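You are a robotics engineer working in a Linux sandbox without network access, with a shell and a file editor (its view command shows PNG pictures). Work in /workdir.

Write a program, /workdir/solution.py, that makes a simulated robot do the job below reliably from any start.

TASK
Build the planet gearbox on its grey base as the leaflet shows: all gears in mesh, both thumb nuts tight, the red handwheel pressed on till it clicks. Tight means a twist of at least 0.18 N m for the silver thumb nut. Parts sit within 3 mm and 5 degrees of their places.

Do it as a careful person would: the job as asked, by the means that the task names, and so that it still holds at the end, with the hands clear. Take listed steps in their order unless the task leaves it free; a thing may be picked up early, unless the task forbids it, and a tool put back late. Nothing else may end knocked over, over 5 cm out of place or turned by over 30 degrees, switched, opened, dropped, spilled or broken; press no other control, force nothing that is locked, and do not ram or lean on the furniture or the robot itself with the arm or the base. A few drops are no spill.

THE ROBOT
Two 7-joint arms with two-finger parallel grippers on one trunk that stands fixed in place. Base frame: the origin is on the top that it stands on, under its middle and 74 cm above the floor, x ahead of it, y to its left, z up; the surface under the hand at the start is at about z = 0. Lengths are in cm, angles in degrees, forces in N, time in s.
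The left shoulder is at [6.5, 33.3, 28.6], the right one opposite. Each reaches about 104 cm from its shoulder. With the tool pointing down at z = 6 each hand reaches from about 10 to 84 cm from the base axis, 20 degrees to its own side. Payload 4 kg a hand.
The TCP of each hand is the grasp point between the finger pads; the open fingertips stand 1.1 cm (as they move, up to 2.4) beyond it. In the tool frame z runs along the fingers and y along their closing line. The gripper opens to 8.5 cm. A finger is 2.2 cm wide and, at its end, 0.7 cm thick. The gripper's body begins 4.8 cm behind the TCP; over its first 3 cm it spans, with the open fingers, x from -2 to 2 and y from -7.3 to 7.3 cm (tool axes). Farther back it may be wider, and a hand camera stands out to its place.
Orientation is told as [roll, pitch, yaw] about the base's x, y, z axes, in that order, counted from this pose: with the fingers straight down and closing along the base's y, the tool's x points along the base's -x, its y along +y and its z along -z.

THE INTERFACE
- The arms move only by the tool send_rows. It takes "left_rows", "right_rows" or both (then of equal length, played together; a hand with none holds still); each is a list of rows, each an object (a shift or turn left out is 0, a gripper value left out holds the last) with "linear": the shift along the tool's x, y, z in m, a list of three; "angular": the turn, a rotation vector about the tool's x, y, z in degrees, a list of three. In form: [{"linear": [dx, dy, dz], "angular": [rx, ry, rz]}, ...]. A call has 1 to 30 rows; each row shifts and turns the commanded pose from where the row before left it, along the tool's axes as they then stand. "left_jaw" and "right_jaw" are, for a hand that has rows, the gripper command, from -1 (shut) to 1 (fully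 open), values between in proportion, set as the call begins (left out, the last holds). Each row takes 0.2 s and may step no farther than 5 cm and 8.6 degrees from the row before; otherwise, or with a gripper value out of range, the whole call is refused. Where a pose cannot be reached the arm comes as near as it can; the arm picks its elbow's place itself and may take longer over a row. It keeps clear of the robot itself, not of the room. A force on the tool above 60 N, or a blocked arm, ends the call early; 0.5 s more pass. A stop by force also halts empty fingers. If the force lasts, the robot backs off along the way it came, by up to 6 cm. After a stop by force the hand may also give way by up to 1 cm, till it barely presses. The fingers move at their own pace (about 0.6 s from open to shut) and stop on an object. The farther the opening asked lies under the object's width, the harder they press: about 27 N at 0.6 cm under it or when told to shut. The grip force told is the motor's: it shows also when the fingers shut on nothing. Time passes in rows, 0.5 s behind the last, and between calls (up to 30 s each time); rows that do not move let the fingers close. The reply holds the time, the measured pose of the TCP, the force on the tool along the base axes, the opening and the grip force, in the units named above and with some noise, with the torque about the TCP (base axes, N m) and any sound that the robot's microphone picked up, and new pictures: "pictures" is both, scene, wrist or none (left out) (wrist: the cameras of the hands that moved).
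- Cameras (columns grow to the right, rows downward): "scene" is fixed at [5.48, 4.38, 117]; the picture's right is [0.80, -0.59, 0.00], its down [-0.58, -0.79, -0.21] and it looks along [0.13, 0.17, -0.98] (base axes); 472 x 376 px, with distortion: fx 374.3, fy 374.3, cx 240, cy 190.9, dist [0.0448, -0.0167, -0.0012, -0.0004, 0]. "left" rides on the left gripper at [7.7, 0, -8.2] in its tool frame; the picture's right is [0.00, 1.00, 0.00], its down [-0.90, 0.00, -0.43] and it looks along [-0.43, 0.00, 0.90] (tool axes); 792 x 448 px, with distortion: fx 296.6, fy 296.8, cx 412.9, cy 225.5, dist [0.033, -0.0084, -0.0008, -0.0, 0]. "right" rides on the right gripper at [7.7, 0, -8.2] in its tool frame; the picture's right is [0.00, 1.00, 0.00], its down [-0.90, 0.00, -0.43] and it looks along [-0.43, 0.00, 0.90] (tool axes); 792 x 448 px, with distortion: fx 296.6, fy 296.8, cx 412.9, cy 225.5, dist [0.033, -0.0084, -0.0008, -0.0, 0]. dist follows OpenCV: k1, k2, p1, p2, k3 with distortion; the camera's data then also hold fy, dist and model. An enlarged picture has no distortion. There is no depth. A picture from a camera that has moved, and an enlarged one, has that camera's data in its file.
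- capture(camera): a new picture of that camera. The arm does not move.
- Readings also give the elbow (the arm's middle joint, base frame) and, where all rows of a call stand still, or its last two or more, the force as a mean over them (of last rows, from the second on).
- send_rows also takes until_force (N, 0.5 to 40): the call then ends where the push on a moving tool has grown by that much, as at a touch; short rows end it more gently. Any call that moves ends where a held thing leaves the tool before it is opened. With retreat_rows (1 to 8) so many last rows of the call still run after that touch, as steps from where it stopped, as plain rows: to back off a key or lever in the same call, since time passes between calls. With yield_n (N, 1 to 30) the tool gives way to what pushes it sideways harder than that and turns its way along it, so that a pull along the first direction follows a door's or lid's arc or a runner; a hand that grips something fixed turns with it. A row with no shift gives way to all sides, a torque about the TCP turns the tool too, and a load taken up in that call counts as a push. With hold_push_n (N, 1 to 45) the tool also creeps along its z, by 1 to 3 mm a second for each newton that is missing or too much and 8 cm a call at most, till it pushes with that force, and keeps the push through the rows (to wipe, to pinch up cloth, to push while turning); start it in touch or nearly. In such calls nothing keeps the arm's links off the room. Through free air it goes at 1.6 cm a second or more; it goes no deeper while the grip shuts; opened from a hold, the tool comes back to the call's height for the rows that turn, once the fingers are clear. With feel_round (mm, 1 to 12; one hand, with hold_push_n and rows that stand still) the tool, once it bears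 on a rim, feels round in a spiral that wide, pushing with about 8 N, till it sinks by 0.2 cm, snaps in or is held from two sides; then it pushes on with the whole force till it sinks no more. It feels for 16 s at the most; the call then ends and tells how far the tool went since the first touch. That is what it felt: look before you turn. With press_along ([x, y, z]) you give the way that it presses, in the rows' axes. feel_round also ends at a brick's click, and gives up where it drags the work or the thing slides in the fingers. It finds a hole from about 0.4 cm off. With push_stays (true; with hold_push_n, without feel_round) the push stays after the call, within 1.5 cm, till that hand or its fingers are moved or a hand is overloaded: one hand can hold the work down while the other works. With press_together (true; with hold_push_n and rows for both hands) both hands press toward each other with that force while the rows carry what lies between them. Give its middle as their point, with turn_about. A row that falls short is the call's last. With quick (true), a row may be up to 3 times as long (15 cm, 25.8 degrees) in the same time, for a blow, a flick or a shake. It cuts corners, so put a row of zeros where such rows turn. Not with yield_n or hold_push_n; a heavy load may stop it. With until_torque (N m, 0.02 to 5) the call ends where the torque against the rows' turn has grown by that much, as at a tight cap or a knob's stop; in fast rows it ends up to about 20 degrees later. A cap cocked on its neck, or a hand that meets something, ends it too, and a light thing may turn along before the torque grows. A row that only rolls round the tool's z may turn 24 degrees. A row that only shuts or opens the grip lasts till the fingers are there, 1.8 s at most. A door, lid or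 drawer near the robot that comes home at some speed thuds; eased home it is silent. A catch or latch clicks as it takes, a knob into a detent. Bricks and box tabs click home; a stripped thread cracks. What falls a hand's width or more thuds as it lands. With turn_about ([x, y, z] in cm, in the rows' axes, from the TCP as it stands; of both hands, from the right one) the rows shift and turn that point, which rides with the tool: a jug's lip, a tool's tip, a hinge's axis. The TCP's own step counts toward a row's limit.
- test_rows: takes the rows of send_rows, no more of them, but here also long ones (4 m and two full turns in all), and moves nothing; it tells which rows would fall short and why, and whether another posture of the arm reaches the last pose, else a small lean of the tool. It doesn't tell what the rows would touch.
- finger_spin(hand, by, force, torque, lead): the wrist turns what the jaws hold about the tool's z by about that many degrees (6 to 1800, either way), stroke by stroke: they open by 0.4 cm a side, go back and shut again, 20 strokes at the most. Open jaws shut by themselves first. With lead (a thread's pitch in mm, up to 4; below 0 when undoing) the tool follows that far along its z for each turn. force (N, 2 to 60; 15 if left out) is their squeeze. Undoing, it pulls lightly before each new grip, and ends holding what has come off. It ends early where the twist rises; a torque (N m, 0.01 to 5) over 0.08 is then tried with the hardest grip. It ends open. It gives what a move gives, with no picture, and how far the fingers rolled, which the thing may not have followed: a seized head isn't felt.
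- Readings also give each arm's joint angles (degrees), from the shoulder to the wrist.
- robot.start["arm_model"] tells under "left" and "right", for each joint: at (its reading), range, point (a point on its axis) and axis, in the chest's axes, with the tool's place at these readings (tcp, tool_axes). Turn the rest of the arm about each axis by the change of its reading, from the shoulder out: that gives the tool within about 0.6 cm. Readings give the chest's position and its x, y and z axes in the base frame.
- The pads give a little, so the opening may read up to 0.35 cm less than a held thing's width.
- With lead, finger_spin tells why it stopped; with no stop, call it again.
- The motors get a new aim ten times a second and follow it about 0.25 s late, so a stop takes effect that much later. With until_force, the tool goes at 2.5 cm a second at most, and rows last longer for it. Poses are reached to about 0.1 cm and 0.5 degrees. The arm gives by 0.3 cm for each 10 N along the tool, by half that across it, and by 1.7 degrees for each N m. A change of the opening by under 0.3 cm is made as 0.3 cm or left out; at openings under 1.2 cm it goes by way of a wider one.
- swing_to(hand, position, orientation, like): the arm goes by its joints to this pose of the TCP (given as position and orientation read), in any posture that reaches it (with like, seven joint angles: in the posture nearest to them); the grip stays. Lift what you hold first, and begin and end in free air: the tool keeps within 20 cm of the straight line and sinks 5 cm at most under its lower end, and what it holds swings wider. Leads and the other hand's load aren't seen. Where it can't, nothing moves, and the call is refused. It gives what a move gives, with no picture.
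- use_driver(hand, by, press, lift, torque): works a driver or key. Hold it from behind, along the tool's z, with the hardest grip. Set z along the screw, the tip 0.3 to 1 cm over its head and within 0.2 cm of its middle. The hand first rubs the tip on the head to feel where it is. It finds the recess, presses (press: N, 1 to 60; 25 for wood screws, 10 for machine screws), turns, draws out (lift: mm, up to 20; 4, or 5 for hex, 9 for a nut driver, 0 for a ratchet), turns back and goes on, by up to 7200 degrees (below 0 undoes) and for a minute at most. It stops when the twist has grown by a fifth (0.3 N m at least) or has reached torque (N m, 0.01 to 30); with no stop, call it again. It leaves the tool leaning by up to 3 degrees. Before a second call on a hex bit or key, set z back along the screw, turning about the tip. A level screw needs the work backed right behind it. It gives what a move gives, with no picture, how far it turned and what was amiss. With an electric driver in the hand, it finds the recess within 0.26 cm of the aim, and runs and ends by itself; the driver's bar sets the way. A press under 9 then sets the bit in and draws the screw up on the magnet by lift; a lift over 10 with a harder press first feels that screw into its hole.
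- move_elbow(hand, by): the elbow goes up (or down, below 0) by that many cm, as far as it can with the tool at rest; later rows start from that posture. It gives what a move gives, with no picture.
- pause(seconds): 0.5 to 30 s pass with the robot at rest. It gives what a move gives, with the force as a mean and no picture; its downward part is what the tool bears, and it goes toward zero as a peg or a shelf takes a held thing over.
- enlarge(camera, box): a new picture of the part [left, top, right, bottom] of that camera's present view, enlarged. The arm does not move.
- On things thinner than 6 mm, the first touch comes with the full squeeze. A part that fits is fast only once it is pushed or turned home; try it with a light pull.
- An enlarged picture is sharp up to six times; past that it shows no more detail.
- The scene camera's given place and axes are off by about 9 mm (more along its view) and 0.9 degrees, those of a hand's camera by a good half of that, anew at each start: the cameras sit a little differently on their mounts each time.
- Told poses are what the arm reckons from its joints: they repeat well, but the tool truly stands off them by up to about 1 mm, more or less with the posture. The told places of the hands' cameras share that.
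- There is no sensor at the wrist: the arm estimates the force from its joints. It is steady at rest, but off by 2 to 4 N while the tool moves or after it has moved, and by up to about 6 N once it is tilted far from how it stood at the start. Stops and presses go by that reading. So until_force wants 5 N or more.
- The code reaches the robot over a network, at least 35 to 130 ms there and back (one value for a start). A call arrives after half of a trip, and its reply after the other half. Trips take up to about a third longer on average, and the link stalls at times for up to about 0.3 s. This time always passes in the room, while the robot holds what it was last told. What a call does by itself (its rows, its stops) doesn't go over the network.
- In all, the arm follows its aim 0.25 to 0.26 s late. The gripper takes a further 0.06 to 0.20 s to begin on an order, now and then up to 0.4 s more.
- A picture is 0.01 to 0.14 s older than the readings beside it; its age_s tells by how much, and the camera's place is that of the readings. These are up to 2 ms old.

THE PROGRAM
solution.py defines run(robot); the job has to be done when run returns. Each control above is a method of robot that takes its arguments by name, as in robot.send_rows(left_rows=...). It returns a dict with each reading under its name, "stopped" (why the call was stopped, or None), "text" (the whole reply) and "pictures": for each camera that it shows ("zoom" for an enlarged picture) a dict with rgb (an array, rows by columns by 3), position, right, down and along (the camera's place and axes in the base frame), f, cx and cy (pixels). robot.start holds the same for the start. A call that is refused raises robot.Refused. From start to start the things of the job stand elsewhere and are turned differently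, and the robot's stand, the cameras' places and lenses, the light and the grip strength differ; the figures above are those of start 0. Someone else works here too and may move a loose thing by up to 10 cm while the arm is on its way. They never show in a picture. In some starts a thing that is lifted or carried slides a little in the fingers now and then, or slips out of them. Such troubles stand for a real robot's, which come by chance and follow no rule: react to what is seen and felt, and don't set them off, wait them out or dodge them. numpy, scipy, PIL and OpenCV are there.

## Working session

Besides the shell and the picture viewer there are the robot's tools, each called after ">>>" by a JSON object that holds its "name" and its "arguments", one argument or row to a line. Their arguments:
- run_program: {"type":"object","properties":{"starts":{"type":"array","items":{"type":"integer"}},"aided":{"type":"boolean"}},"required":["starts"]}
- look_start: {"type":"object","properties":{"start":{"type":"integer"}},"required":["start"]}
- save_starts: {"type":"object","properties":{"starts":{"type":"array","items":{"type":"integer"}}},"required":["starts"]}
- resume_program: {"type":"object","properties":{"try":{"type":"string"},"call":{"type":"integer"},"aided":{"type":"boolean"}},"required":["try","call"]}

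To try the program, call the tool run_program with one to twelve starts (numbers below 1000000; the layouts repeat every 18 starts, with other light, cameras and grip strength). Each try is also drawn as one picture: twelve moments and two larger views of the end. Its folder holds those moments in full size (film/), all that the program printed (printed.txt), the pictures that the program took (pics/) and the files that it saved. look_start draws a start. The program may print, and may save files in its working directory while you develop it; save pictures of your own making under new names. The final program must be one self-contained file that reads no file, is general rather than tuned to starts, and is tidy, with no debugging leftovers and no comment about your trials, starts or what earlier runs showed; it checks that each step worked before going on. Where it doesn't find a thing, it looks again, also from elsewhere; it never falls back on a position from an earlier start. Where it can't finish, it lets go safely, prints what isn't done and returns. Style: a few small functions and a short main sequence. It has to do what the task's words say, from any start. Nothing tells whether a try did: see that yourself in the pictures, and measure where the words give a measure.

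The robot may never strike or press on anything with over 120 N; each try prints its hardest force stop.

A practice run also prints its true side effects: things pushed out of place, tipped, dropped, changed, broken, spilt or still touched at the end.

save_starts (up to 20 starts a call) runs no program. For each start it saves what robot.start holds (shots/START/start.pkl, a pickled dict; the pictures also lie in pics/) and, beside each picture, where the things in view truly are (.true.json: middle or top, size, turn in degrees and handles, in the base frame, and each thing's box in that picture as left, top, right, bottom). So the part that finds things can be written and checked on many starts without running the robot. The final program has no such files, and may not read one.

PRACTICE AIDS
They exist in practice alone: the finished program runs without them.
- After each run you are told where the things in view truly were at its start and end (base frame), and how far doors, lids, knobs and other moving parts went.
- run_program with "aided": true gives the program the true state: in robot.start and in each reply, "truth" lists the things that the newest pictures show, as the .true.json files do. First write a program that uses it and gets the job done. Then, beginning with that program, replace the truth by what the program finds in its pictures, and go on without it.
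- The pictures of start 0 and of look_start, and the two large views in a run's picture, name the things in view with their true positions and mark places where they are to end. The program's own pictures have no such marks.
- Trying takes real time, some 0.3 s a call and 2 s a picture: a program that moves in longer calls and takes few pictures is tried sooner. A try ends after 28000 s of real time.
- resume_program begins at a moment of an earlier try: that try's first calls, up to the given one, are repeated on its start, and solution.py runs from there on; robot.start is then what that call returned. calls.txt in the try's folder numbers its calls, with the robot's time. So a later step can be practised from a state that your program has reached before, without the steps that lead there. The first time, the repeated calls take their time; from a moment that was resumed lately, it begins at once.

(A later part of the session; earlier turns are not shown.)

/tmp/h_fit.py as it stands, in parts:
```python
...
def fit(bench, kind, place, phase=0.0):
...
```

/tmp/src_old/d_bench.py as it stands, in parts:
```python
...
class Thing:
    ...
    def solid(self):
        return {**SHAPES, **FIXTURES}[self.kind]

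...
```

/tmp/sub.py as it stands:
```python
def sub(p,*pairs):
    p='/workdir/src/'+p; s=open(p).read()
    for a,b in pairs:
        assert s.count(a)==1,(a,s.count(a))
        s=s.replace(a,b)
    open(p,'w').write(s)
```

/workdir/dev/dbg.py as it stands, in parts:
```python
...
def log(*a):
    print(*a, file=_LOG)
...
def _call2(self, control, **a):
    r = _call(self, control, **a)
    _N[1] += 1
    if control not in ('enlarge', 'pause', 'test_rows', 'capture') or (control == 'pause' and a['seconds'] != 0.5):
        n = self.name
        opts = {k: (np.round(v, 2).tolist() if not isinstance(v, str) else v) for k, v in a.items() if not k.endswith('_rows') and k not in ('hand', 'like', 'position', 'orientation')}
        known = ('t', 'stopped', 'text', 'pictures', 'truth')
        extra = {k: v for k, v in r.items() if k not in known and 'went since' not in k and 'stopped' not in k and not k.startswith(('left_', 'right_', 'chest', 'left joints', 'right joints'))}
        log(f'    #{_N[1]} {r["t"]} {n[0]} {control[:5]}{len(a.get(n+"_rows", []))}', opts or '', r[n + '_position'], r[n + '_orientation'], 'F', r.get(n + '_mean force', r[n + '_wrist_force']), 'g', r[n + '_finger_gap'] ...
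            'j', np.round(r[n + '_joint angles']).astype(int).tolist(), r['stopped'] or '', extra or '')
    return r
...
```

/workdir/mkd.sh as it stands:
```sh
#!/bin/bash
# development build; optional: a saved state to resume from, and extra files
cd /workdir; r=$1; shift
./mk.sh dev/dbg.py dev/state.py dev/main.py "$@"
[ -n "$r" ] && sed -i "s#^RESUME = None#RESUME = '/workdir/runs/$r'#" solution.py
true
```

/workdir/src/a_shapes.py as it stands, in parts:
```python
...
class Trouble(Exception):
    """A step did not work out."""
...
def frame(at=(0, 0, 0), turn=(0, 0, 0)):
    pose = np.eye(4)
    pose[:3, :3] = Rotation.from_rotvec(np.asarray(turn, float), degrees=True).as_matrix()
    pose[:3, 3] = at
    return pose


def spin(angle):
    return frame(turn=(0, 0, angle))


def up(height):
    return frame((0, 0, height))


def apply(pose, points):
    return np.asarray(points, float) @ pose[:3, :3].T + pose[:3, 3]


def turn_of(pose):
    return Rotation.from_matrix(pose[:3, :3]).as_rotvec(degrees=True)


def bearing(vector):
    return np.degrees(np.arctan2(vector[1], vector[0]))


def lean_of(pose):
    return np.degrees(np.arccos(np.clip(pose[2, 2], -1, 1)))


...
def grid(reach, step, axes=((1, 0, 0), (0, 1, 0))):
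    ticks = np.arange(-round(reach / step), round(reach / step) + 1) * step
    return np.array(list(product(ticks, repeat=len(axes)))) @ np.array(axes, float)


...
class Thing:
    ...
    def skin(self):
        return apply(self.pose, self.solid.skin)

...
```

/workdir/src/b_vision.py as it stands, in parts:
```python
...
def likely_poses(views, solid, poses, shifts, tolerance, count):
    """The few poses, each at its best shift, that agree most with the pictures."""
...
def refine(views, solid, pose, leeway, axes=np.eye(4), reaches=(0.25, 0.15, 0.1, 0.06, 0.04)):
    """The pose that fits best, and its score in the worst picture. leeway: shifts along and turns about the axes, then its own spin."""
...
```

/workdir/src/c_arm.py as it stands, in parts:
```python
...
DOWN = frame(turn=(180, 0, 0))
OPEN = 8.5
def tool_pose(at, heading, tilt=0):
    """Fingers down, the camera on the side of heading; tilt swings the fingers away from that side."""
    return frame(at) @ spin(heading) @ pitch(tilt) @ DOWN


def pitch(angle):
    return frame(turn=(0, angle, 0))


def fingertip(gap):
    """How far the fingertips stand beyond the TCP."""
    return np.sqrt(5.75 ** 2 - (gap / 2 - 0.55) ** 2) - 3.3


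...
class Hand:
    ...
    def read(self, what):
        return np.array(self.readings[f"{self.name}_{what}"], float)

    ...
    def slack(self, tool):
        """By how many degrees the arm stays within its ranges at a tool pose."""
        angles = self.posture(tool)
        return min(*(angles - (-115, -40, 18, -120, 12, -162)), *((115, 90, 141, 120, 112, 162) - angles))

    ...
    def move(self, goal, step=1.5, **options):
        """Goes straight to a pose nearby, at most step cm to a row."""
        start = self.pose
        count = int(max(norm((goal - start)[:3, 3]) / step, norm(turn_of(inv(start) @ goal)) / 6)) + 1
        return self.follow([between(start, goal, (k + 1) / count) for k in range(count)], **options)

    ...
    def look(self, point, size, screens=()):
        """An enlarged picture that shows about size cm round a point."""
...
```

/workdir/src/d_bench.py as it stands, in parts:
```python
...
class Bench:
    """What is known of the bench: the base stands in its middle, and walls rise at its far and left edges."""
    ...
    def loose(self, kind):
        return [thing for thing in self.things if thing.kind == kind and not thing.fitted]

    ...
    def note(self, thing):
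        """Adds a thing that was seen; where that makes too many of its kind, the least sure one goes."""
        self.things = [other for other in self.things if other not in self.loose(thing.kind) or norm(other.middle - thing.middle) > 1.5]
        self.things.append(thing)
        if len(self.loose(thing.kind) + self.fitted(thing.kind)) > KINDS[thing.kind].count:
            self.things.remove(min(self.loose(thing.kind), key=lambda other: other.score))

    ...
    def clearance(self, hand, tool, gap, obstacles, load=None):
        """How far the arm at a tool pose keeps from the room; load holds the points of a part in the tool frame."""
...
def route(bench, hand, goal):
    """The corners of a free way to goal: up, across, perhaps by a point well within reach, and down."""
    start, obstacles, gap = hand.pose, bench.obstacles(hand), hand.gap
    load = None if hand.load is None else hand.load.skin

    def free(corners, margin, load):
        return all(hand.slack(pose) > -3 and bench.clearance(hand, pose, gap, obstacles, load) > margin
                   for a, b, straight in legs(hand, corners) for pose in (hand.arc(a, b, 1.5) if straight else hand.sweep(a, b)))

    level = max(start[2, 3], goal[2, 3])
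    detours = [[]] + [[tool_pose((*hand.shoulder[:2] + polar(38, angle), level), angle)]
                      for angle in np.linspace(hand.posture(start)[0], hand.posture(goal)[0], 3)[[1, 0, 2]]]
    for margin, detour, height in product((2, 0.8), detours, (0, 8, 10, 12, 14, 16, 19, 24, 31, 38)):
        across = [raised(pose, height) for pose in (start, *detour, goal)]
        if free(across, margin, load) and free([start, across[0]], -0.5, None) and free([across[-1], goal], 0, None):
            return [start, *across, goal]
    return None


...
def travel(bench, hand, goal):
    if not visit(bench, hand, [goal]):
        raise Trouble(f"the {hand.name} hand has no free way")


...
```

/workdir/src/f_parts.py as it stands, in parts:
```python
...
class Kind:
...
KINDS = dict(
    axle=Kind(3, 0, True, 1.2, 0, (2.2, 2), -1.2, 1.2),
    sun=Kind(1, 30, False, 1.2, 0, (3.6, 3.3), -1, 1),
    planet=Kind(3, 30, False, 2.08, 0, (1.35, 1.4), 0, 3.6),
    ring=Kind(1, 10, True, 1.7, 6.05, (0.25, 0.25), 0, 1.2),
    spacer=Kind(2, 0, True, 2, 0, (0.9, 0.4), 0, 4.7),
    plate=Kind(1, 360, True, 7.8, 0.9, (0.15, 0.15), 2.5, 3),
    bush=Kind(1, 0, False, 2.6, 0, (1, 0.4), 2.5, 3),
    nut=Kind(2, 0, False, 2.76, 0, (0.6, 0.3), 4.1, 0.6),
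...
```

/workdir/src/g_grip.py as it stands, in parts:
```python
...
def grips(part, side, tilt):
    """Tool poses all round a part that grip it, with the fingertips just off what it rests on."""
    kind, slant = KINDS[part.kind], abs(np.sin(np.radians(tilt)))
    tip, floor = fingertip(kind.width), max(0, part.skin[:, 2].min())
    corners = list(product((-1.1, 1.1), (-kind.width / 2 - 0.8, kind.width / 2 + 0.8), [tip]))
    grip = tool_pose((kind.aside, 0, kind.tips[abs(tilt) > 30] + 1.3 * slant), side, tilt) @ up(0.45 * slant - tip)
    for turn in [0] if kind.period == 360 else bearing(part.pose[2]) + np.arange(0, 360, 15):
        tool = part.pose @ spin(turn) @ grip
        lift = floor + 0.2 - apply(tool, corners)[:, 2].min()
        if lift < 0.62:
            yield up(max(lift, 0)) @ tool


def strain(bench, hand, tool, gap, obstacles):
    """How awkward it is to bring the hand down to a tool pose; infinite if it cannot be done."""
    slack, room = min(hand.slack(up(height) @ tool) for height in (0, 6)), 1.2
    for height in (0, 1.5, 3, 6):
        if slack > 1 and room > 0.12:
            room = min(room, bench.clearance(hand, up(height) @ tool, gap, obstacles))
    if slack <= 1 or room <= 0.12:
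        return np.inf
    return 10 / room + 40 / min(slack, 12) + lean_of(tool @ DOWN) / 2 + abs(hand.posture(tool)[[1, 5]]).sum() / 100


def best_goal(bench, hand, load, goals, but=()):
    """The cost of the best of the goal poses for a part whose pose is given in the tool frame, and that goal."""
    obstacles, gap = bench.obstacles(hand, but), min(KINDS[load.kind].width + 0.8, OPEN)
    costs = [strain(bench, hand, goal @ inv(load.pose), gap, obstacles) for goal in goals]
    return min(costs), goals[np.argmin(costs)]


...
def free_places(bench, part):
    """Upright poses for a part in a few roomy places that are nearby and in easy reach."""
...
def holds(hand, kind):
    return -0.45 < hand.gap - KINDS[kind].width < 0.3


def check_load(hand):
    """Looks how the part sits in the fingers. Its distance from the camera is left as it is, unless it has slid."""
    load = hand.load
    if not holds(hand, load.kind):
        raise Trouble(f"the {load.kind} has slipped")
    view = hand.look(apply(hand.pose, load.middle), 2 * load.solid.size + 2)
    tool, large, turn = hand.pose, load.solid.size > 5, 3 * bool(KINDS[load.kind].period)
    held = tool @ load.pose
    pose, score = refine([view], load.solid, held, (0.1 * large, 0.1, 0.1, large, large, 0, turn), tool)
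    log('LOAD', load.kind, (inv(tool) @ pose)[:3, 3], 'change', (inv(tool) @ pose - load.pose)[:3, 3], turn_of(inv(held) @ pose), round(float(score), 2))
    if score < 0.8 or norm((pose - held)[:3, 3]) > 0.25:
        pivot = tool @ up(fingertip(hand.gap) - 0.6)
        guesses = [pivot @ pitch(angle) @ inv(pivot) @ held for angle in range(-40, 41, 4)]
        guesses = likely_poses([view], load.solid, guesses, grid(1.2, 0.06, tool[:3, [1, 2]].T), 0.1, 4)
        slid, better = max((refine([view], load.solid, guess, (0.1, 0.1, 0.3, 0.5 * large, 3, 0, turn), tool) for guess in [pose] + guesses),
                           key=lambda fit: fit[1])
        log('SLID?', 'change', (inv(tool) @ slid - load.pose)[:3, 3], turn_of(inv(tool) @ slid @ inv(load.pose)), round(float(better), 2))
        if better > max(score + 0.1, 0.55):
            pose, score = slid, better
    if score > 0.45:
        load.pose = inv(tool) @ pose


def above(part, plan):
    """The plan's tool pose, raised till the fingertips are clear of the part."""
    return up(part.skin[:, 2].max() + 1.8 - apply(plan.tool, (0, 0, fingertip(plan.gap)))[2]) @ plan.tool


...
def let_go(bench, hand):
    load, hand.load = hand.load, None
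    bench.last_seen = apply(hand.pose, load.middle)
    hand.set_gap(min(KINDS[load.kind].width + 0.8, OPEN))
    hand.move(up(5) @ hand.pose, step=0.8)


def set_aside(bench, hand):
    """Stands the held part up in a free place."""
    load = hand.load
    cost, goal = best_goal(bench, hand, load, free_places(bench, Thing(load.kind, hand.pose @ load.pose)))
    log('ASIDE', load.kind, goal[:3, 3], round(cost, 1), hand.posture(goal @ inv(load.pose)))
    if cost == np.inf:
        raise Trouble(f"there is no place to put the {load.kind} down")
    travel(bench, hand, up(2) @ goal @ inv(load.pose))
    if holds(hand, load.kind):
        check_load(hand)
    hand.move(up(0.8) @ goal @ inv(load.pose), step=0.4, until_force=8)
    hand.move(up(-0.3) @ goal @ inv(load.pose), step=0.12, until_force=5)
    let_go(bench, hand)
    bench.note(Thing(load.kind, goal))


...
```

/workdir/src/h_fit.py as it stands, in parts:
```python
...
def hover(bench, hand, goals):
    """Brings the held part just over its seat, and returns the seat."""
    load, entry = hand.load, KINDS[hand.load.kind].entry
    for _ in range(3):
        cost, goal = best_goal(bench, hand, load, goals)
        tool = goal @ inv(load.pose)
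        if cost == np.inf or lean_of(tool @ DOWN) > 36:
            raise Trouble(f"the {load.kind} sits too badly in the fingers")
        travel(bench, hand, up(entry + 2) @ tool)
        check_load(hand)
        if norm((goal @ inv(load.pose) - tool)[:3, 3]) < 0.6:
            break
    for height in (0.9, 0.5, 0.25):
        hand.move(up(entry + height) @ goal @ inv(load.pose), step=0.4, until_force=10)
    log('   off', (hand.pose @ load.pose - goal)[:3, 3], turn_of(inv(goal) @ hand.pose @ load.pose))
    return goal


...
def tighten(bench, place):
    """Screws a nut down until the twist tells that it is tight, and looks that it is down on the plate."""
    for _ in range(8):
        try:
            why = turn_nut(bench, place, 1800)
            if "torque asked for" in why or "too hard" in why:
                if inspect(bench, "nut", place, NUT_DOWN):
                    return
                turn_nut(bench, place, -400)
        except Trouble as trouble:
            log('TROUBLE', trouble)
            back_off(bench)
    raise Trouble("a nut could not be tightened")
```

View /tmp/a.png

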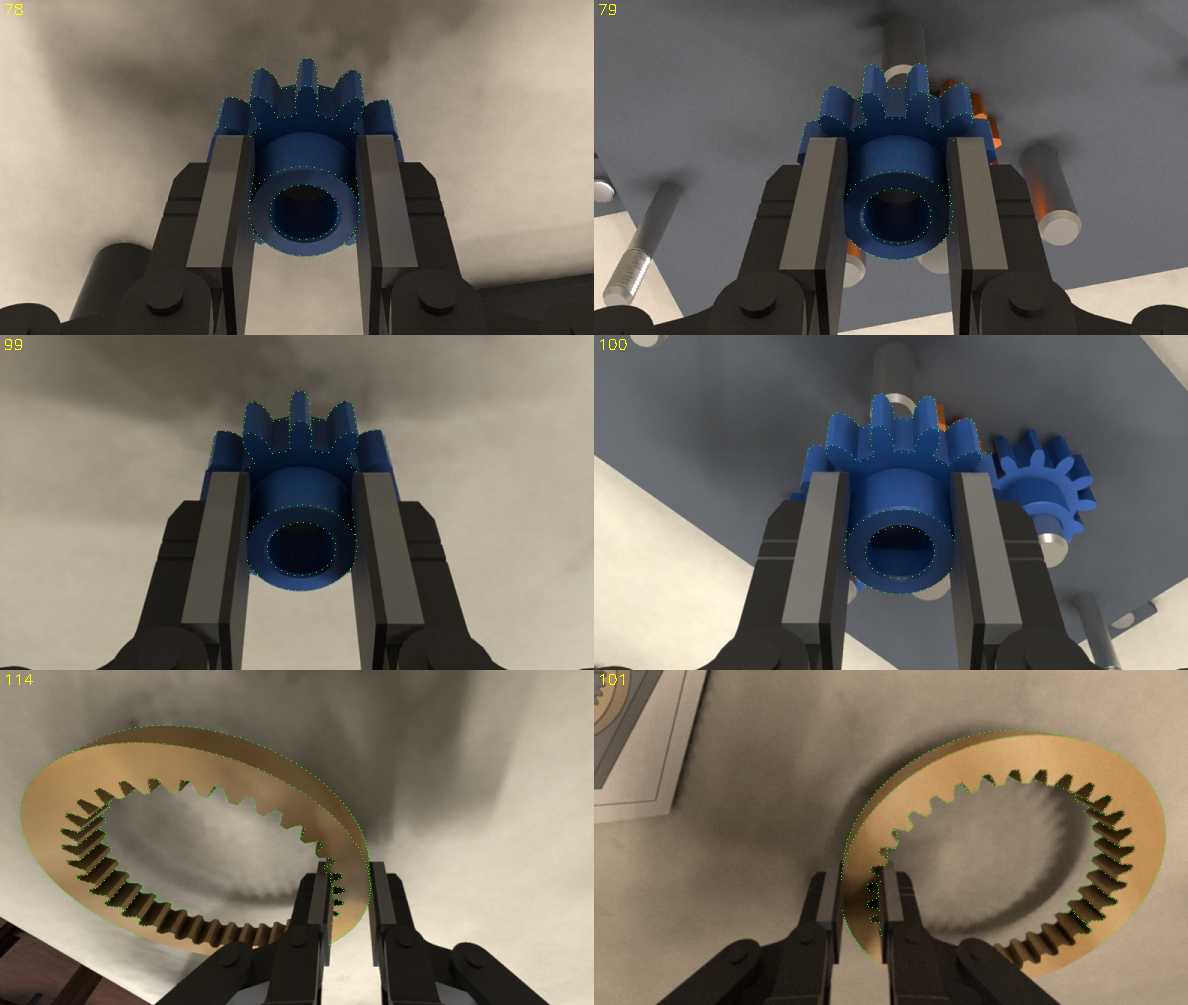

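```bash
cd /workdir && python3 - <<'E'
import sys; sys.path.insert(0,'/tmp')
from sub import sub
s=open('/workdir/src/g_grip.py').read()
old=s[s.index("def check_load(hand):"):s.index("def above(")]
new='''def check_load(hand):
    """Looks how the part sits in the fingers. Its distance from the camera is left as it is, unless it has slid."""
    load = hand.load
    if not holds(hand, load.kind):
        raise Trouble(f"the {load.kind} has slipped")
    view = hand.look(apply(hand.pose, load.middle), 2 * load.solid.size + 2)
    tool, large, toothed = hand.pose, load.solid.size > 5, bool(KINDS[load.kind].period)
    held, pinch = tool @ load.pose, tool @ up(fingertip(hand.gap) - 0.6)
    pose, score = refine([view], load.solid, held, (0.1 * large, 0.1, 0.1, large / 2, large, 0, 3 * toothed), tool)
    log('LOAD', load.kind, (inv(tool) @ pose)[:3, 3], 'change', (inv(tool) @ pose - load.pose)[:3, 3], turn_of(inv(held) @ pose), round(float(score), 2))
    guesses = [pinch @ pitch(tilt) @ spin(turn) @ inv(pinch) @ held
               for tilt in range(-36, 37, 4) for turn in range(-15 * toothed, 15 * toothed + 1, 3)]
    guesses = likely_poses([view], load.solid, guesses, grid(1.2, 0.06, tool[:3, [1, 2]].T), 0.08, 5)
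    slid, better = max((refine([view], load.solid, guess, (0.15, 0.1, 0.3, large / 2, 3, 0, 3 * toothed), tool) for guess in [pose] + guesses),
                       key=lambda fit: fit[1])
    if better > score + 0.07:
        log('SLID', 'change', (inv(tool) @ slid - load.pose)[:3, 3], turn_of(inv(tool) @ slid @ inv(load.pose)), round(float(better), 2))
        pose, score = slid, better
    if score > 0.55:
        load.pose = inv(tool) @ pose


'''
sub('g_grip.py',(old,new),
("""    for turn in [0] if kind.period == 360 else bearing(part.pose[2]) + np.arange(0, 360, 15):
""","""    for turn in dict(plate=[0], ring=range(5, 360, 10)).get(part.kind, bearing(part.pose[2]) + np.arange(0, 360, 15)):
"""),
("""def strain(bench, hand, tool, gap, obstacles):
    \"\"\"How awkward it is to bring the hand down to a tool pose; infinite if it cannot be done.\"\"\"
""","""def strain(bench, hand, tool, gap, obstacles, least=0.12):
    \"\"\"How awkward it is to bring the hand down to a tool pose; infinite if it is out of reach or has less than the least room.\"\"\"
"""),
("if slack > 1 and room > 0.12:","if slack > 1 and room > least:"),("if slack <= 1 or room <= 0.12:","if slack <= 1 or room <= least:"),
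("return 10 / room + 40","return 10 / (room - least + 0.12) + 40"),
("def best_goal(bench, hand, load, goals, but=()):","def best_goal(bench, hand, load, goals, but=(), least=0.12):"),
("costs = [strain(bench, hand, goal @ inv(load.pose), gap, obstacles) for goal in goals]","costs = [strain(bench, hand, goal @ inv(load.pose), gap, obstacles, least) for goal in goals]"),
("""    cost, goal = best_goal(bench, hand, load, free_places(bench, Thing(load.kind, hand.pose @ load.pose)))
""","""    places = free_places(bench, Thing(load.kind, hand.pose @ load.pose))
    cost, goal = best_goal(bench, hand, load, [up(1.5) @ place for place in places])
"""),
("""    travel(bench, hand, up(2) @ goal @ inv(load.pose))
    if holds(hand, load.kind):
        check_load(hand)
    hand.move(up(0.8) @ goal @ inv(load.pose), step=0.4, until_force=8)
    hand.move(up(-0.3) @ goal @ inv(load.pose), step=0.12, until_force=5)
    let_go(bench, hand)
    bench.note(Thing(load.kind, goal))
""","""    travel(bench, hand, up(0.5) @ goal @ inv(load.pose))
    if holds(hand, load.kind):
        check_load(hand)
    hand.move(up(-0.7) @ goal @ inv(load.pose), step=0.4, until_force=8)
    hand.move(up(-1.8) @ goal @ inv(load.pose), step=0.12, until_force=5)
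    let_go(bench, hand)
    bench.note(Thing(load.kind, up(-1.5) @ goal))
"""))
sub('h_fit.py',("cost, goal = best_goal(bench, hand, load, goals)","cost, goal = best_goal(bench, hand, load, goals, least=-0.3)"))
sub('f_parts.py',("bush=Kind(1, 0, False, 2.6, 0, (1, 0.4), 2.5, 3)","bush=Kind(1, 0, False, 2.6, 0, (1.12, 0.4), 2.5, 3)"))
sub('d_bench.py',("""    for margin, detour, height in product((2, 0.8), detours, (0, 8, 10, 12, 14, 16, 19, 24, 31, 38)):
""","""    heights = (0, 8, 10, 12, 14, 16, 19, 24, 31, 38)
    for margin, detour, height in [*product((2, 0.8), detours, heights), *product([0], detours, heights[4:])]:
"""))
E
./mkd.sh
```

```text
1456 solution.py
```

>>> {"name": "run_program", "arguments": {
  "starts": [0,5,7,8,12,14]
}}

```text
start 0: the program ran to its end; ended at 1109 s after 621 calls; force stops 0; side effects: none; picture: runs/022_start0/film.png
truly, at the start (base frame, cm): steel axle middle [50.5, -24.2, 2.3], turned -122.0 degrees; steel axle middle [16.9, -3.7, 2.3], turned 143.0 degrees; blue planet gear middle [14.6, 63.3, 1.2], turned 115.0 degrees; steel axle middle [37.7, 2.1, 2.3], turned -12.0 degrees; blue planet gear middle [47.5, 57.0, 1.2], turned -158.0 degrees; orange sun gear middle [48.6, 14.8, 1.8], turned 64.0 degrees; plywood ring gear middle [30.8, 47.0, 0.7], turned -118.0 degrees; clear bridge plate middle [44.5, -4.4, 0.5], turned -91.0 degrees; black spacer middle [23.7, 0.3, 1.3], turned -69.0 degrees; black spacer middle [28.0, 8.6, 1.3], turned -17.0 degrees; brass collar bush middle [11.7, -10.6, 0.9], turned 116.0 degrees; silver thumb nut middle [18.6, -11.6, 0.9], turned -174.0 degrees; silver thumb nut middle [22.1, 9.5, 0.9], turned 99.0 degrees; red handwheel middle [34.4, -21.8,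 1.2], turned -24.0 degrees; gearbox leaflet middle [60.9, 21.4, 13.3], turned -87.0 degrees; axle holder middle [34.3, -3.0, 0.8], turned -90.0 degrees
truly, at the end (base frame, cm): steel axle middle [32.5, 19.4, 2.7], turned -121.0 degrees; blue planet gear middle [13.4, 47.6, 1.2], turned 89.0 degrees; steel axle middle [32.5, 25.6, 2.7], turned 143.0 degrees; steel axle middle [37.9, 22.5, 2.7], turned 4.0 degrees; blue planet gear middle [47.5, 57.0, 1.2], turned -158.0 degrees; orange sun gear middle [48.6, 14.8, 1.8], turned 64.0 degrees; plywood ring gear middle [30.8, 47.0, 0.7], turned -118.0 degrees; clear bridge plate middle [44.3, -4.4, 0.5], turned -93.0 degrees; black spacer middle [23.7, 0.3, 1.3], turned -69.0 degrees; black spacer middle [28.0, 8.6, 1.3], turned -17.0 degrees; brass collar bush middle [11.7, -10.6, 0.9], turned 116.0 degrees; silver thumb nut middle [18.6, -11.6, 0.9], turned -174.0 degrees; silver thumb nut middle [22.1, 9.5, 0.9], turned 99.0 degrees; red handwheel middle [34.4, -21.8, 1.2], turned -24.0 degrees
Stopped: a sun could not be fitted. Not done: sun gear, planet gear, planet gear, planet gear, ring gear, spacer, spacer, bridge plate, collar bush, thumb nut, tightening it, thumb nut, tightening it, handwheel.

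start 5: the program ran to its end; ended at 1565 s after 866 calls; force stops 0; side effects: none; picture: runs/022_start5/film.png
truly, at the start (base frame, cm): steel axle middle [21.1, -19.3, 2.3], turned 10.0 degrees; blue planet gear middle [40.1, 5.5, 1.2], turned 42.0 degrees; steel axle middle [25.0, -64.8, 2.3], turned 42.0 degrees; blue planet gear middle [39.2, 26.0, 1.2], turned -123.0 degrees; orange sun gear middle [35.0, -25.9, 2.9], turned -127.0 degrees; plywood ring gear middle [27.1, 7.9, 0.7], turned -99.0 degrees; clear bridge plate middle [39.1, -38.0, 0.5], turned -90.0 degrees; black spacer middle [46.5, -43.8, 1.3], turned 16.0 degrees; brass collar bush middle [17.1, -49.6, 0.9], turned 127.0 degrees; silver thumb nut middle [49.6, -34.3, 0.9], turned -128.0 degrees; silver thumb nut middle [40.7, -19.8, 0.9], turned 36.0 degrees; red handwheel middle [13.5, -57.1, 1.2], turned -164.0 degrees; gearbox leaflet middle [55.9, -4.4, 13.3], turned -95.0 degrees; axle holder middle [29.3, -38.0, 0.8], turned -90.0 degrees
truly, at the end (base frame, cm): steel axle middle [32.9, -12.5, 2.7], turned 24.0 degrees; blue planet gear middle [32.9, -12.5, 2.8], turned 73.0 degrees; blue planet gear middle [27.5, -9.4, 2.8], turned -75.0 degrees; steel axle middle [27.5, -15.6, 2.7], turned 163.0 degrees; blue planet gear middle [27.5, -15.7, 2.8], turned -73.0 degrees; orange sun gear middle [29.3, -12.5, 3.9], turned 180.0 degrees; plywood ring gear middle [29.4, -12.6, 2.3], turned -30.0 degrees; clear bridge plate middle [30.2, -12.6, 4.6], turned -90.0 degrees; black spacer middle [29.2, -21.3, 2.9], turned 164.0 degrees; black spacer middle [29.4, -3.7, 2.9], turned 120.0 degrees; brass collar bush middle [15.3, -54.0, 1.1], turned 49.0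 degrees; silver thumb nut middle [49.6, -34.3, 0.9], turned -128.0 degrees; silver thumb nut middle [40.7, -19.8, 0.9], turned 36.0 degrees; red handwheel middle [13.5, -57.1, 1.2], turned -165.0 degrees
Stopped: a bush could not be fitted. Not done: collar bush, thumb nut, tightening it, thumb nut, tightening it, handwheel.

start 7: the program ran to its end; ended at 1150 s after 642 calls; force stops 0; side effects: pg planet0 is still touched; picture: runs/022_start7/film.png
truly, at the start (base frame, cm): steel axle middle [65.4, -15.1, 2.3], turned 8.0 degrees; steel axle middle [28.0, -4.3, 0.6], turned -108.0 degrees; blue planet gear middle [47.0, 27.2, 1.2], turned 14.0 degrees; steel axle middle [23.0, -17.6, 2.3], turned -113.0 degrees; blue planet gear middle [28.0, 54.7, 1.2], turned 178.0 degrees; orange sun gear middle [26.1, -7.6, 3.3], turned 104.0 degrees; plywood ring gear middle [30.3, 36.4, 0.7], turned 35.0 degrees; clear bridge plate middle [44.1, -14.6, 0.5], turned -86.0 degrees; black spacer middle [46.4, 18.8, 1.3], turned -138.0 degrees; black spacer middle [18.4, 17.5, 1.3], turned 83.0 degrees; brass collar bush middle [46.5, -29.0, 0.9], turned -68.0 degrees; silver thumb nut middle [48.8, 12.9, 0.9], turned 23.0 degrees; silver thumb nut middle [28.1, -28.9, 0.9], turned -121.0 degrees; red handwheel middle [13.1, -26.2, 1.2], turned 89.0 degrees; axle holder middle [34.7, -14.4, 0.8], turned -89.0 degrees; gearbox leaflet middle [62.6, 10.7, 13.3], turned -88.0 degrees
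truly, at the end (base frame, cm): steel axle middle [32.5, 9.4, 2.7], turned 172.0 degrees; blue planet gear middle [7.5, 52.2, 47.2], turned -51.0 degrees; blue planet gear middle [38.0, 12.5, 2.8], turned 165.0 degrees; orange sun gear middle [34.3, 12.5, 3.9], turned 90.0 degrees; plywood ring gear middle [30.3, 36.4, 0.7], turned 35.0 degrees; clear bridge plate middle [44.1, -14.6, 0.5], turned -86.0 degrees; black spacer middle [46.4, 18.8, 1.3], turned -138.0 degrees; black spacer middle [18.4, 17.5, 1.3], turned 83.0 degrees; brass collar bush middle [46.5, -29.0, 0.9], turned -68.0 degrees; silver thumb nut middle [48.8, 12.9, 0.9], turned 23.0 degrees; silver thumb nut middle [28.1, -28.9, 0.9], turned -121.0 degrees; red handwheel middle [13.1, -26.2, 1.2], turned 89.0 degrees
Stopped: a planet could not be fitted. Not done: planet gear, ring gear, spacer, spacer, bridge plate, collar bush, thumb nut, tightening it, thumb nut, tightening it, handwheel.

start 8: the program ran to its end; ended at 889 s after 532 calls; force stops 0; side effects: none; picture: runs/022_start8/film.png
truly, at the start (base frame, cm): steel axle middle [23.8, -36.5, 2.3], turned 135.0 degrees; steel axle middle [29.9, -7.1, 1.7], turned -64.0 degrees; blue planet gear middle [30.5, 50.5, 1.2], turned 168.0 degrees; steel axle middle [21.2, -8.4, 2.3], turned -12.0 degrees; blue planet gear middle [43.1, 43.2, 1.2], turned -57.0 degrees; orange sun gear middle [6.8, -16.6, 3.3], turned 129.0 degrees; plywood ring gear middle [33.7, 28.8, 0.7], turned 42.0 degrees; clear bridge plate middle [37.9, -21.4, 0.5], turned -86.0 degrees; black spacer middle [40.5, 1.4, 1.3], turned 118.0 degrees; black spacer middle [47.8, -15.4, 1.3], turned 126.0 degrees; brass collar bush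 middle [5.9, -23.1, 0.9], turned -111.0 degrees; silver thumb nut middle [15.6, -17.1, 0.9], turned 159.0 degrees; silver thumb nut middle [9.9, -3.7, 0.9], turned -67.0 degrees; red handwheel middle [30.9, -42.0, 1.2], turned 34.0 degrees; gearbox leaflet middle [56.3, 12.3, 13.3], turned -89.0 degrees; axle holder middle [29.3, -18.0, 0.8], turned -90.0 degrees
truly, at the end (base frame, cm): steel axle middle [27.5, 4.4, 2.7], turned 30.0 degrees; blue planet gear middle [13.3, 24.4, 1.2], turned -33.0 degrees; steel axle middle [32.9, 7.5, 2.7], turned 69.0 degrees; blue planet gear middle [30.5, 50.5, 1.2], turned 168.0 degrees; steel axle middle [27.5, 10.6, 2.7], turned -12.0 degrees; blue planet gear middle [43.1, 43.2, 1.2], turned -57.0 degrees; orange sun gear middle [6.8, -16.6, 3.3], turned 129.0 degrees; plywood ring gear middle [33.7, 28.8, 0.7], turned 42.0 degrees; clear bridge plate middle [37.9, -21.4, 0.5], turned -86.0 degrees; black spacer middle [40.5, 1.4, 1.3], turned 118.0 degrees; black spacer middle [47.8, -15.4, 1.3], turned 126.0 degrees; brass collar bush middle [5.9, -23.1, 0.9], turned -111.0 degrees; silver thumb nut middle [15.6, -17.1, 0.9], turned 159.0 degrees; silver thumb nut middle [9.9, -3.7, 0.9], turned -67.0 degrees; red handwheel middle [30.9, -42.0, 1.2], turned 34.0 degrees
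Stopped: a sun could not be fitted. Not done: sun gear, planet gear, planet gear, planet gear, ring gear, spacer, spacer, bridge plate, collar bush, thumb nut, tightening it, thumb nut, tightening it, handwheel.

start 12: the program ran to its end; ended at 2076 s after 933 calls; force stops 0; side effects: none; picture: runs/022_start12/film.png
truly, at the start (base frame, cm): steel axle middle [27.4, -20.9, 2.3], turned -133.0 degrees; blue planet gear middle [47.2, 35.9, 1.2], turned 114.0 degrees; blue planet gear middle [57.7, 24.2, 1.2], turned -136.0 degrees; steel axle middle [22.6, -14.2, 2.3], turned 81.0 degrees; blue planet gear middle [46.6, 12.7, 1.2], turned 12.0 degrees; orange sun gear middle [39.2, -27.6, 2.9], turned 96.0 degrees; plywood ring gear middle [21.0, 14.3, 0.7], turned 143.0 degrees; clear bridge plate middle [44.1, -33.0, 0.5], turned -90.0 degrees; black spacer middle [45.4, -5.8, 1.3], turned -142.0 degrees; black spacer middle [21.9, -49.4, 1.3], turned -69.0 degrees; brass collar bush middle [26.4, -43.3, 0.9], turned -10.0 degrees; silver thumb nut middle [55.8, -38.9, 0.9], turned -59.0 degrees; silver thumb nut middle [27.0, -24.9, 0.9], turned 84.0 degrees; red handwheel middle [28.7, -55.5, 1.2], turned 31.0 degrees; axle holder middle [34.3, -33.0, 0.8], turned -90.0 degrees; gearbox leaflet middle [62.4, -9.1, 13.3], turned -92.0 degrees
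truly, at the end (base frame, cm): steel axle middle [32.5, -4.4, 2.7], turned -119.0 degrees; blue planet gear middle [32.5, -10.7, 2.8], turned -15.0 degrees; steel axle middle [32.5, -10.6, 2.7], turned -12.0 degrees; blue planet gear middle [32.5, -4.4, 2.8], turned 165.0 degrees; steel axle middle [37.9, -7.5, 2.7], turned 112.0 degrees; blue planet gear middle [37.9, -7.5, 2.8], turned -46.0 degrees; orange sun gear middle [34.3, -7.5, 3.9], turned 122.0 degrees; plywood ring gear middle [34.3, -7.5, 2.3], turned 110.0 degrees; clear bridge plate middle [35.2, -7.5, 4.5], turned -90.0 degrees; black spacer middle [34.2, -16.3, 2.8], turned -66.0 degrees; black spacer middle [34.4, 1.3, 2.8], turned 66.0 degrees; brass collar bush middle [34.3, -7.5, 5.0], turned 18.0 degrees; silver thumb nut middle [34.3, 1.3, 5.8], turned 66.0 degrees; silver thumb nut middle [34.3, -16.3, 5.8], turned 52.0 degrees; red handwheel middle [34.3, -7.5, 7.3], turned 106.0 degrees
The gearbox is built.

start 14: the program ran to its end; ended at 1014 s after 573 calls; force stops 0; side effects: none; picture: runs/022_start14/film.png
truly, at the start (base frame, cm): steel axle middle [9.9, -13.5, 2.3], turned -74.0 degrees; blue planet gear middle [52.0, 40.5, 1.2], turned -74.0 degrees; steel axle middle [26.3, -40.0, 2.3], turned 52.0 degrees; blue planet gear middle [22.9, 46.8, 1.2], turned 108.0 degrees; steel axle middle [26.1, -0.8, 2.3], turned -14.0 degrees; blue planet gear middle [30.8, 22.9, 1.2], turned 27.0 degrees; orange sun gear middle [43.0, -32.8, 1.9], turned 0.0 degrees; plywood ring gear middle [12.7, 15.1, 0.7], turned -47.0 degrees; clear bridge plate middle [46.3, -25.7, 0.5], turned -83.0 degrees; black spacer middle [18.4, -7.2, 1.3], turned 1.0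 degrees; black spacer middle [17.6, -24.9, 1.3], turned 0.0 degrees; brass collar bush middle [41.7, -10.0, 0.9], turned -125.0 degrees; silver thumb nut middle [24.8, -30.2, 0.9], turned -81.0 degrees; silver thumb nut middle [18.9, 1.4, 0.9], turned 162.0 degrees; red handwheel middle [37.2, -49.3, 1.2], turned 149.0 degrees; gearbox leaflet middle [58.3, 10.5, 13.3], turned -95.0 degrees
truly, at the end (base frame, cm): steel axle middle [32.5, 5.6, 2.7], turned -44.0 degrees; blue planet gear middle [52.0, 40.5, 1.2], turned -74.0 degrees; steel axle middle [32.5, -0.6, 2.7], turned -67.0 degrees; blue planet gear middle [22.9, 46.8, 1.2], turned 108.0 degrees; steel axle middle [37.9, 2.5, 2.7], turned -29.0 degrees; blue planet gear middle [30.8, 22.9, 1.2], turned 27.0 degrees; orange sun gear middle [43.0, -32.8, 1.9], turned 0.0 degrees; plywood ring gear middle [12.7, 15.1, 0.7], turned -47.0 degrees; clear bridge plate middle [46.3, -25.7, 0.5], turned -83.0 degrees; black spacer middle [18.4, -7.2, 1.3], turned 1.0 degrees; black spacer middle [17.6, -24.9, 1.3], turned 0.0 degrees; brass collar bush middle [41.7, -10.0, 0.9], turned -125.0 degrees; silver thumb nut middle [24.8, -30.2, 0.9], turned -81.0 degrees; silver thumb nut middle [18.9, 1.4, 0.9], turned 162.0 degrees; red handwheel middle [37.2, -49.3, 1.2], turned 149.0 degrees
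Stopped: a sun could not be fitted. Not done: sun gear, planet gear, planet gear, planet gear, ring gear, spacer, spacer, bridge plate, collar bush, thumb nut, tightening it, thumb nut, tightening it, handwheel.
```

```bash
cd /workdir; cat > ev.sh <<'E'
#!/bin/bash
# the notable events of a run
awk '/^=====/{step=$2" "$3} /^COUNT|^TROUBLE|^ASIDE|^SLID|^REFUSED|Traceback/{print step": "$0} /^PLAN/{if($NF=="False"||$(NF-3)!=0)print step": "$0} /^MEASURE/{s=$0; sub(/ moved.*/,"",s); n=split(s,a," "); if(a[n]<0.8)print step": "$0} /^SEAT/{if($NF<0.55 && step!~/gear/)print step": "$0}' /workdir/runs/$1/log.txt | sed 's/  */ /g' | uniq -c | sed 's/^ *1 //; s/^ *//' | cut -c1-${W:-140}
E
chmod +x ev.sh; for s in 0 5 7 8 12 14; do echo "--- $s"; ./ev.sh 022_start$s | head -24; done
```

```text
--- 0
: COUNT {} odd [('sun', [48.7, 14.9, 1.7], 94, 0.78)]
2 axle: TROUBLE the right hand was stopped on its way
2 axle: PLAN axle right [21.47 58.08 70.62 5.68 75.01 10.85] 24 2.8 72 False
2 axle: ASIDE axle [54.36 -9.36 1.48] 46.8 [ -6.61 66.63 83.04 63.11 77.41 -150.44]
10 3 sun: TROUBLE no sun is to be found where it can be gripped
--- 5
: COUNT {} odd [('axle', [48.2, 0.7, 2.3], 0, 0.73), ('sun', [35.9, -26.8, 1.4], 145, 0.82)]
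1 axle: PLAN axle left [-79.38 43.55 102.19 -46.17 23.79 -93.27] 24 2.8 57 True
2 axle: SLID change [-0.12 0.24 -0.15] [ 0. -0.7 -0. ] 0.89
3 sun: TROUBLE no sun is to be found where it can be gripped
3 sun: PLAN sun left [-68.83 48.43 87.19 23.75 25.39 -46.01] 23 2.8 42 False
3 sun: ASIDE sun [13.61 -0.37 1.48] 18.1 [-78.84 33.5 111.79 2.37 46.77 5.72]
5 planet: MEASURE planet [39.48 27.8 1.34] 180.0 0.08 moved [0.25 1.85 0.16] 1
5 planet: TROUBLE a planet is not where it was
5 planet: PLAN planet right [ 86.02 44.43 96.57 8.07 27.83 154.86] 12 3.7 52 True
9 spacer: SLID change [-0.38 0.03 0.16] [ 0. 0.99 -0. ] 0.95
11 collar: PLAN bush right [-56.11 36.95 127.7 -0.06 39.35 -0.04] 24 4.2 82 True
11 collar: SLID change [ 0.69 -0.01 -1.85] [ 0. 34.81 -0. ] 0.22
11 collar: TROUBLE the right hand was stopped on its way
11 collar: PLAN bush right [-38.21 47.81 111.04 -14.15 58.81 150.46] 39 4.2 57 False
11 collar: TROUBLE the fingers did not get the bush
8 11 collar: TROUBLE no bush is to be found where it can be gripped
--- 7
: COUNT {} odd [('axle', [74.6, 17.7, 2.4], 20, 0.78), ('axle', [27.7, -4.2, 0.5], 89, 0.81)]
0 axle: MEASURE axle [ 22.9 -17.51 2.32] 0.0 0.74 moved [-0.16 0.01 0. ] 1
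1 axle: MEASURE axle [28.06 -4.12 0.24] 90.7 0.79 moved [ 0.17 0.05 -0.51] 1
1 axle: TROUBLE no axle is to be found where it can be gripped
1 axle: PLAN axle right [ 26.48 53.65 98.05 31.37 64.58 -158.34] 42 1.9 136 False
1 axle: ASIDE axle [14.26 -3.4 1.53] 36.2 [71.3 57.95 82.46 2.91 87.39 2.37]
2 axle: PLAN axle right [ 6.28 49.56 86.73 35.91 35.61 94.82] 24 2.8 52 True
2 axle: SLID change [ 0.31 -0.05 -0.2 ] [-0. -0.78 0. ] 0.95
6 planet: PLAN planet left [109.12 34.44 136.81 -26.11 31.58 -9.49] 24 3.7 58 True
6 planet: SLID change [-0.09 0.25 0.06] [0.1 0.1 0.23] 0.97
6 planet: TROUBLE the left hand has no free way
6 planet: ASIDE planet [18.26 4.59 1.53] 24.2 [-66.16 41.21 106.18 -0.2 56.81 -0.48]
6 planet: TROUBLE the left hand has no free way
6 planet: ASIDE planet [18.26 4.59 1.53] 24.2 [-66.16 41.21 106.18 -0.2 56.81 -0.48]
6 planet: TROUBLE the left hand has no free way
6 planet: ASIDE planet [18.26 4.59 1.53] 24.2 [-66.16 41.21 106.18 -0.2 56.81 -0.48]
6 planet: TROUBLE the left hand has no free way
6 planet: ASIDE planet [18.26 4.59 1.53] 24.2 [-66.16 41.21 106.18 -0.2 56.81 -0.48]
6 planet: TROUBLE the left hand has no free way
6 planet: ASIDE planet [18.26 4.59 1.53] 24.2 [-66.16 41.21 106.18 -0.2 56.81 -0.48]
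6 planet: TROUBLE the left hand has no free way
6 planet: ASIDE planet [18.26 4.59 1.53] 24.2 [-66.16 41.21 106.18 -0.2 56.81 -0.48]
6 planet: TROUBLE the left hand has no free way
6 planet: ASIDE planet [18.26 4.59 1.53] 24.2 [-66.16 41.21 106.18 -0.2 56.81 -0.48]
--- 8
: COUNT {} odd [('axle', [30.0, -7.1, 2.0], 55, 0.69)]
0 axle: PLAN axle left [-58.88 40.79 102.52 -1.71 35.07 32.5 ] 2 2.8 86 False
0 axle: ASIDE axle [41.34 -4.43 1.55] 42.1 [ -75.85 62.77 80.09 51.44 76.87 -145.37]
2 axle: PLAN axle left [ -70.6 66.51 42.48 -11.79 66.14 -111.65] 12 2.8 39 True
10 3 sun: TROUBLE the left hand has no free way
--- 12
: COUNT {} odd [('sun', [39.2, -27.7, 2.8], 36, 0.8)]
0 axle: TROUBLE the left hand was stopped on its way
3 sun: PLAN sun left [-71.59 58.18 64.15 27.8 50.69 -81.39] 23 2.8 43 False
3 sun: ASIDE sun [34.31 24.39 1.43] 18.2 [-16.24 29.74 120.04 -0.8 42.6 -1.46]
4 planet: SLID change [0.04 0.01 0.12] [0.03 0.46 8.23] 0.89
7 ring: SEAT planet [0.01 0.04 0.01] [-0.03 -0.18 15.05] 0.4
8 spacer: SLID change [-0.36 -0.06 0.18] [0. 1.15 0. ] 0.98
9 spacer: PLAN spacer right [-46.31 32.21 134.05 0.17 25.75 0.22] 12 3.6 42 True
9 spacer: SLID change [-0.27 0.1 -0.27] [-0. 0.5 0. ] 0.96
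11 collar: PLAN bush right [-27.55 31.81 134.03 0.66 26.16 0.78] 12 4.2 67 True
14 thumb: SLID change [-0.22 0.23 0.08] [0. 2.28 0. ] 0.97
16 handwheel: SLID change [-0.22 0.06 0.03] [-0. -0.19 -0. ] 0.95
--- 14
: COUNT {} odd [('sun', [42.9, -32.8, 1.9], 97, 0.78)]
2 axle: PLAN axle left [ -71.09 70.58 33.24 -8.35 67.17 -137.24] 12 2.8 40 True
10 3 sun: TROUBLE no sun is to be found where it can be gripped
```

```bash
cd /workdir && cat > dev/fake.py <<'E'
"""Kinematics-only stand-in for the robot, to test the planner."""
from dv import *
import dv
G = dv.__dict__
class Fake:
    class Refused(Exception): pass
    def __init__(s, n=0):
        s.start = pickle.load(open(f'/workdir/shots/{n}/start.pkl', 'rb')); s.hands = {}; s.trace = []; s.width = 0
    def put(s, name, pose):
        s.trace.append((name, pose))
        e = Rotation.from_matrix((pose @ spin(180) @ DOWN)[:3, :3]).as_euler('xyz', degrees=True)
        return {f'{name}_position': pose[:3, 3].copy(), f'{name}_orientation': e, 'stopped': None, 'heard': 'snap'}
    def swing_to(s, hand, position, orientation, like):
        return s.put(hand, frame(position, Rotation.from_euler('xyz', orientation, degrees=True).as_rotvec(degrees=True)) @ DOWN @ spin(180))
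    def send_rows(s, **a):
        n = 'left' if 'left_rows' in a else 'right'; p = s.hands[n].pose
        for r in a[n + '_rows']: p = p @ frame(100 * np.array(r.get('linear', (0, 0, 0))), r.get('angular', (0, 0, 0)))
        r = s.put(n, p)
        if n + '_jaw' in a: r[n + '_finger_gap'] = (a[n + '_jaw'] + 1) * OPEN / 2 or s.width
        return r
    def finger_spin(s, **a): return dict(stopped='torque asked for')
    def move_elbow(s, **a): return dict(stopped=None)
def world(n, base, things):
    r = Fake(n); rd = dict(r.start); hands = [Hand(r, k, rd) for k in ('left', 'right')]; r.hands = {h.name: h for h in hands}
    b = Bench(hands, base); b.things = things; b.robot = r
    for h in hands:
        h.base = base; rd.update(r.put(h.name, tool_pose((36, .75 * h.shoulder[1], 38), 0)))
    return b
def saved(path):
    hs, loads, extra, things, _ = pickle.load(open('/workdir/runs/' + path, 'rb'))
    return world(0, extra['base'], [Thing(**t) for t in things])
def measure(bench, hand, part, hover):
    travel(bench, hand, hover); part.score = 1
_pick = pick
def pick(bench, part, plan):
    bench.robot.width = KINDS[part.kind].width; _pick(bench, part, plan)
G.update(measure=measure, pick=pick, check_load=lambda hand: None, search=lambda *a: None,
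         seen_at=lambda bench, hand, kind, seat: Thing(kind, seat, fitted=True))
def why(bench, hand, tool, gap, but=()):
    out = [round(min(hand.slack(up(h) @ tool) for h in (0, 6)))]
    rooms = [(round(min(bench.clearance(hand, up(h) @ tool, gap, t.skin) for h in (0, 1.5, 3, 6)), 2), t.kind) for t in bench.things if t not in but]
    return out + [min(rooms), round(bench.clearance(hand, tool, gap, np.zeros((0, 3))), 2)]
E
cat > /tmp/t9.py <<'E'
import sys; sys.path.insert(0,'/workdir/dev')
from fake import *
for s in (0,14):
    b=saved(f'022_start{s}/s_2.pkl'); sun=b.loose('sun')[0]; print(s,sun.pose[:3,3],sun.pose[:3,2],sun.skin[:,2].min(), b.base[:3,3])
    for tilt in (36,-36,48,-48,57,-57,66,-66,80,-80,95,-95,110,-110):
        for tool in grips(sun,0,tilt):
            if lean_of(tool@DOWN)<70:
                print(tilt,round(lean_of(tool@DOWN)),round(tool[2,1],2),[why(b,h,tool,1.9,[sun]) for h in b.hands]) if abs(tool[2,1])<.1 else 0
E
python3 /tmp/t9.py | sed 's/np.float64//g' | cut -c1-150
```

```text
0 [45.47 14.58  1.91] [ 0.99  0.1  -0.07] -0.22580928143103485 [34.26 22.58  1.58]
36 58 0.0 [[-25, ((-40.8), 'axle'), (-40.22)], [-24, ((-13.22), 'axle'), (-13.22)]]
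-36 58 -0.0 [[-25, ((-40.8), 'axle'), (-40.22)], [-24, ((-36.53), 'axle'), (-36.53)]]
48 46 0.0 [[-1, ((-24.46), 'axle'), (-24.46)], [-18, ((-9.26), 'axle'), (-9.26)]]
-48 46 -0.0 [[-1, ((-24.46), 'axle'), (-24.46)], [-18, ((-9.26), 'axle'), (-9.26)]]
57 37 0.0 [[-1, ((-9.4), 'axle'), (-9.4)], [-18, ((-5.33), 'axle'), (-5.33)]]
-57 37 -0.0 [[13, ((-9.4), 'axle'), (-9.4)], [-18, ((-5.33), 'axle'), (-5.33)]]
66 28 0.0 [[-1, ((-3.69), 'leaflet'), (-0.66)], [-18, ((-3.69), 'leaflet'), (-0.66)]]
-66 28 -0.0 [[26, ((-3.69), 'leaflet'), (-0.66)], [-18, ((-3.69), 'leaflet'), (-0.66)]]
80 14 0.0 [[2, ((-1.0), 'leaflet'), (3.0)], [4, ((-1.0), 'leaflet'), (3.0)]]
-80 14 -0.0 [[40, ((-2.01), 'leaflet'), (3.0)], [4, ((-2.01), 'leaflet'), (3.0)]]
95 1 0.0 [[11, ((1.2), 'leaflet'), (3.0)], [24, ((1.2), 'leaflet'), (3.0)]]
-95 1 -0.0 [[24, ((-1.98), 'leaflet'), (3.0)], [29, ((-1.98), 'leaflet'), (3.0)]]
110 16 0.0 [[3, ((1.39), 'leaflet'), (3.0)], [30, ((1.39), 'leaflet'), (3.0)]]
-110 16 -0.0 [[3, ((0.05), 'leaflet'), (3.0)], [30, ((0.05), 'leaflet'), (3.0)]]
14 [ 39.65 -32.77   2.3 ] [ 0.99  0.01 -0.13] 0.03754636057049465 [34.25  2.55  1.6 ]
36 61 0.0 [[-18, ((-7.65), 'axle'), (-7.65)], [-18, ((-21.71), 'axle'), (-21.68)]]
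-36 61 -0.0 [[-18, ((-42.03), 'axle'), (-42.03)], [-7, ((-42.03), 'axle'), (-42.03)]]
48 49 0.0 [[-18, ((-4.11), 'axle'), (-4.11)], [-18, ((-6.55), 'axle'), (-6.53)]]
-48 49 -0.0 [[-18, ((-15.23), 'axle'), (-15.23)], [9, ((-15.23), 'axle'), (-15.23)]]
57 40 0.0 [[-18, ((-0.44), 'axle'), (-0.44)], [-18, ((-0.44), 'axle'), (-0.44)]]
-57 40 -0.0 [[-18, ((-0.44), 'axle'), (-0.44)], [20, ((-0.44), 'axle'), (-0.44)]]
66 31 0.0 [[-18, ((-0.06), 'plate'), (3.0)], [-18, ((-0.06), 'plate'), (3.0)]]
-66 31 -0.0 [[-18, ((-0.06), 'plate'), (3.0)], [32, ((-0.06), 'plate'), (3.0)]]
80 17 0.0 [[-18, ((0.07), 'plate'), (3.0)], [-18, ((0.07), 'plate'), (3.0)]]
-80 17 -0.0 [[-18, ((0.07), 'plate'), (3.0)], [41, ((0.07), 'plate'), (3.0)]]
95 2 0.0 [[-18, ((0.33), 'plate'), (3.0)], [-18, ((0.33), 'plate'), (3.0)]]
-95 2 -0.0 [[-18, ((0.33), 'plate'), (3.0)], [18, ((0.33), 'plate'), (3.0)]]
110 13 0.0 [[-18, ((0.45), 'plate'), (3.0)], [-18, ((0.45), 'plate'), (3.0)]]
-110 13 -0.0 [[-18, ((0.45), 'plate'), (3.0)], [-9, ((0.45), 'plate'), (3.0)]]
```

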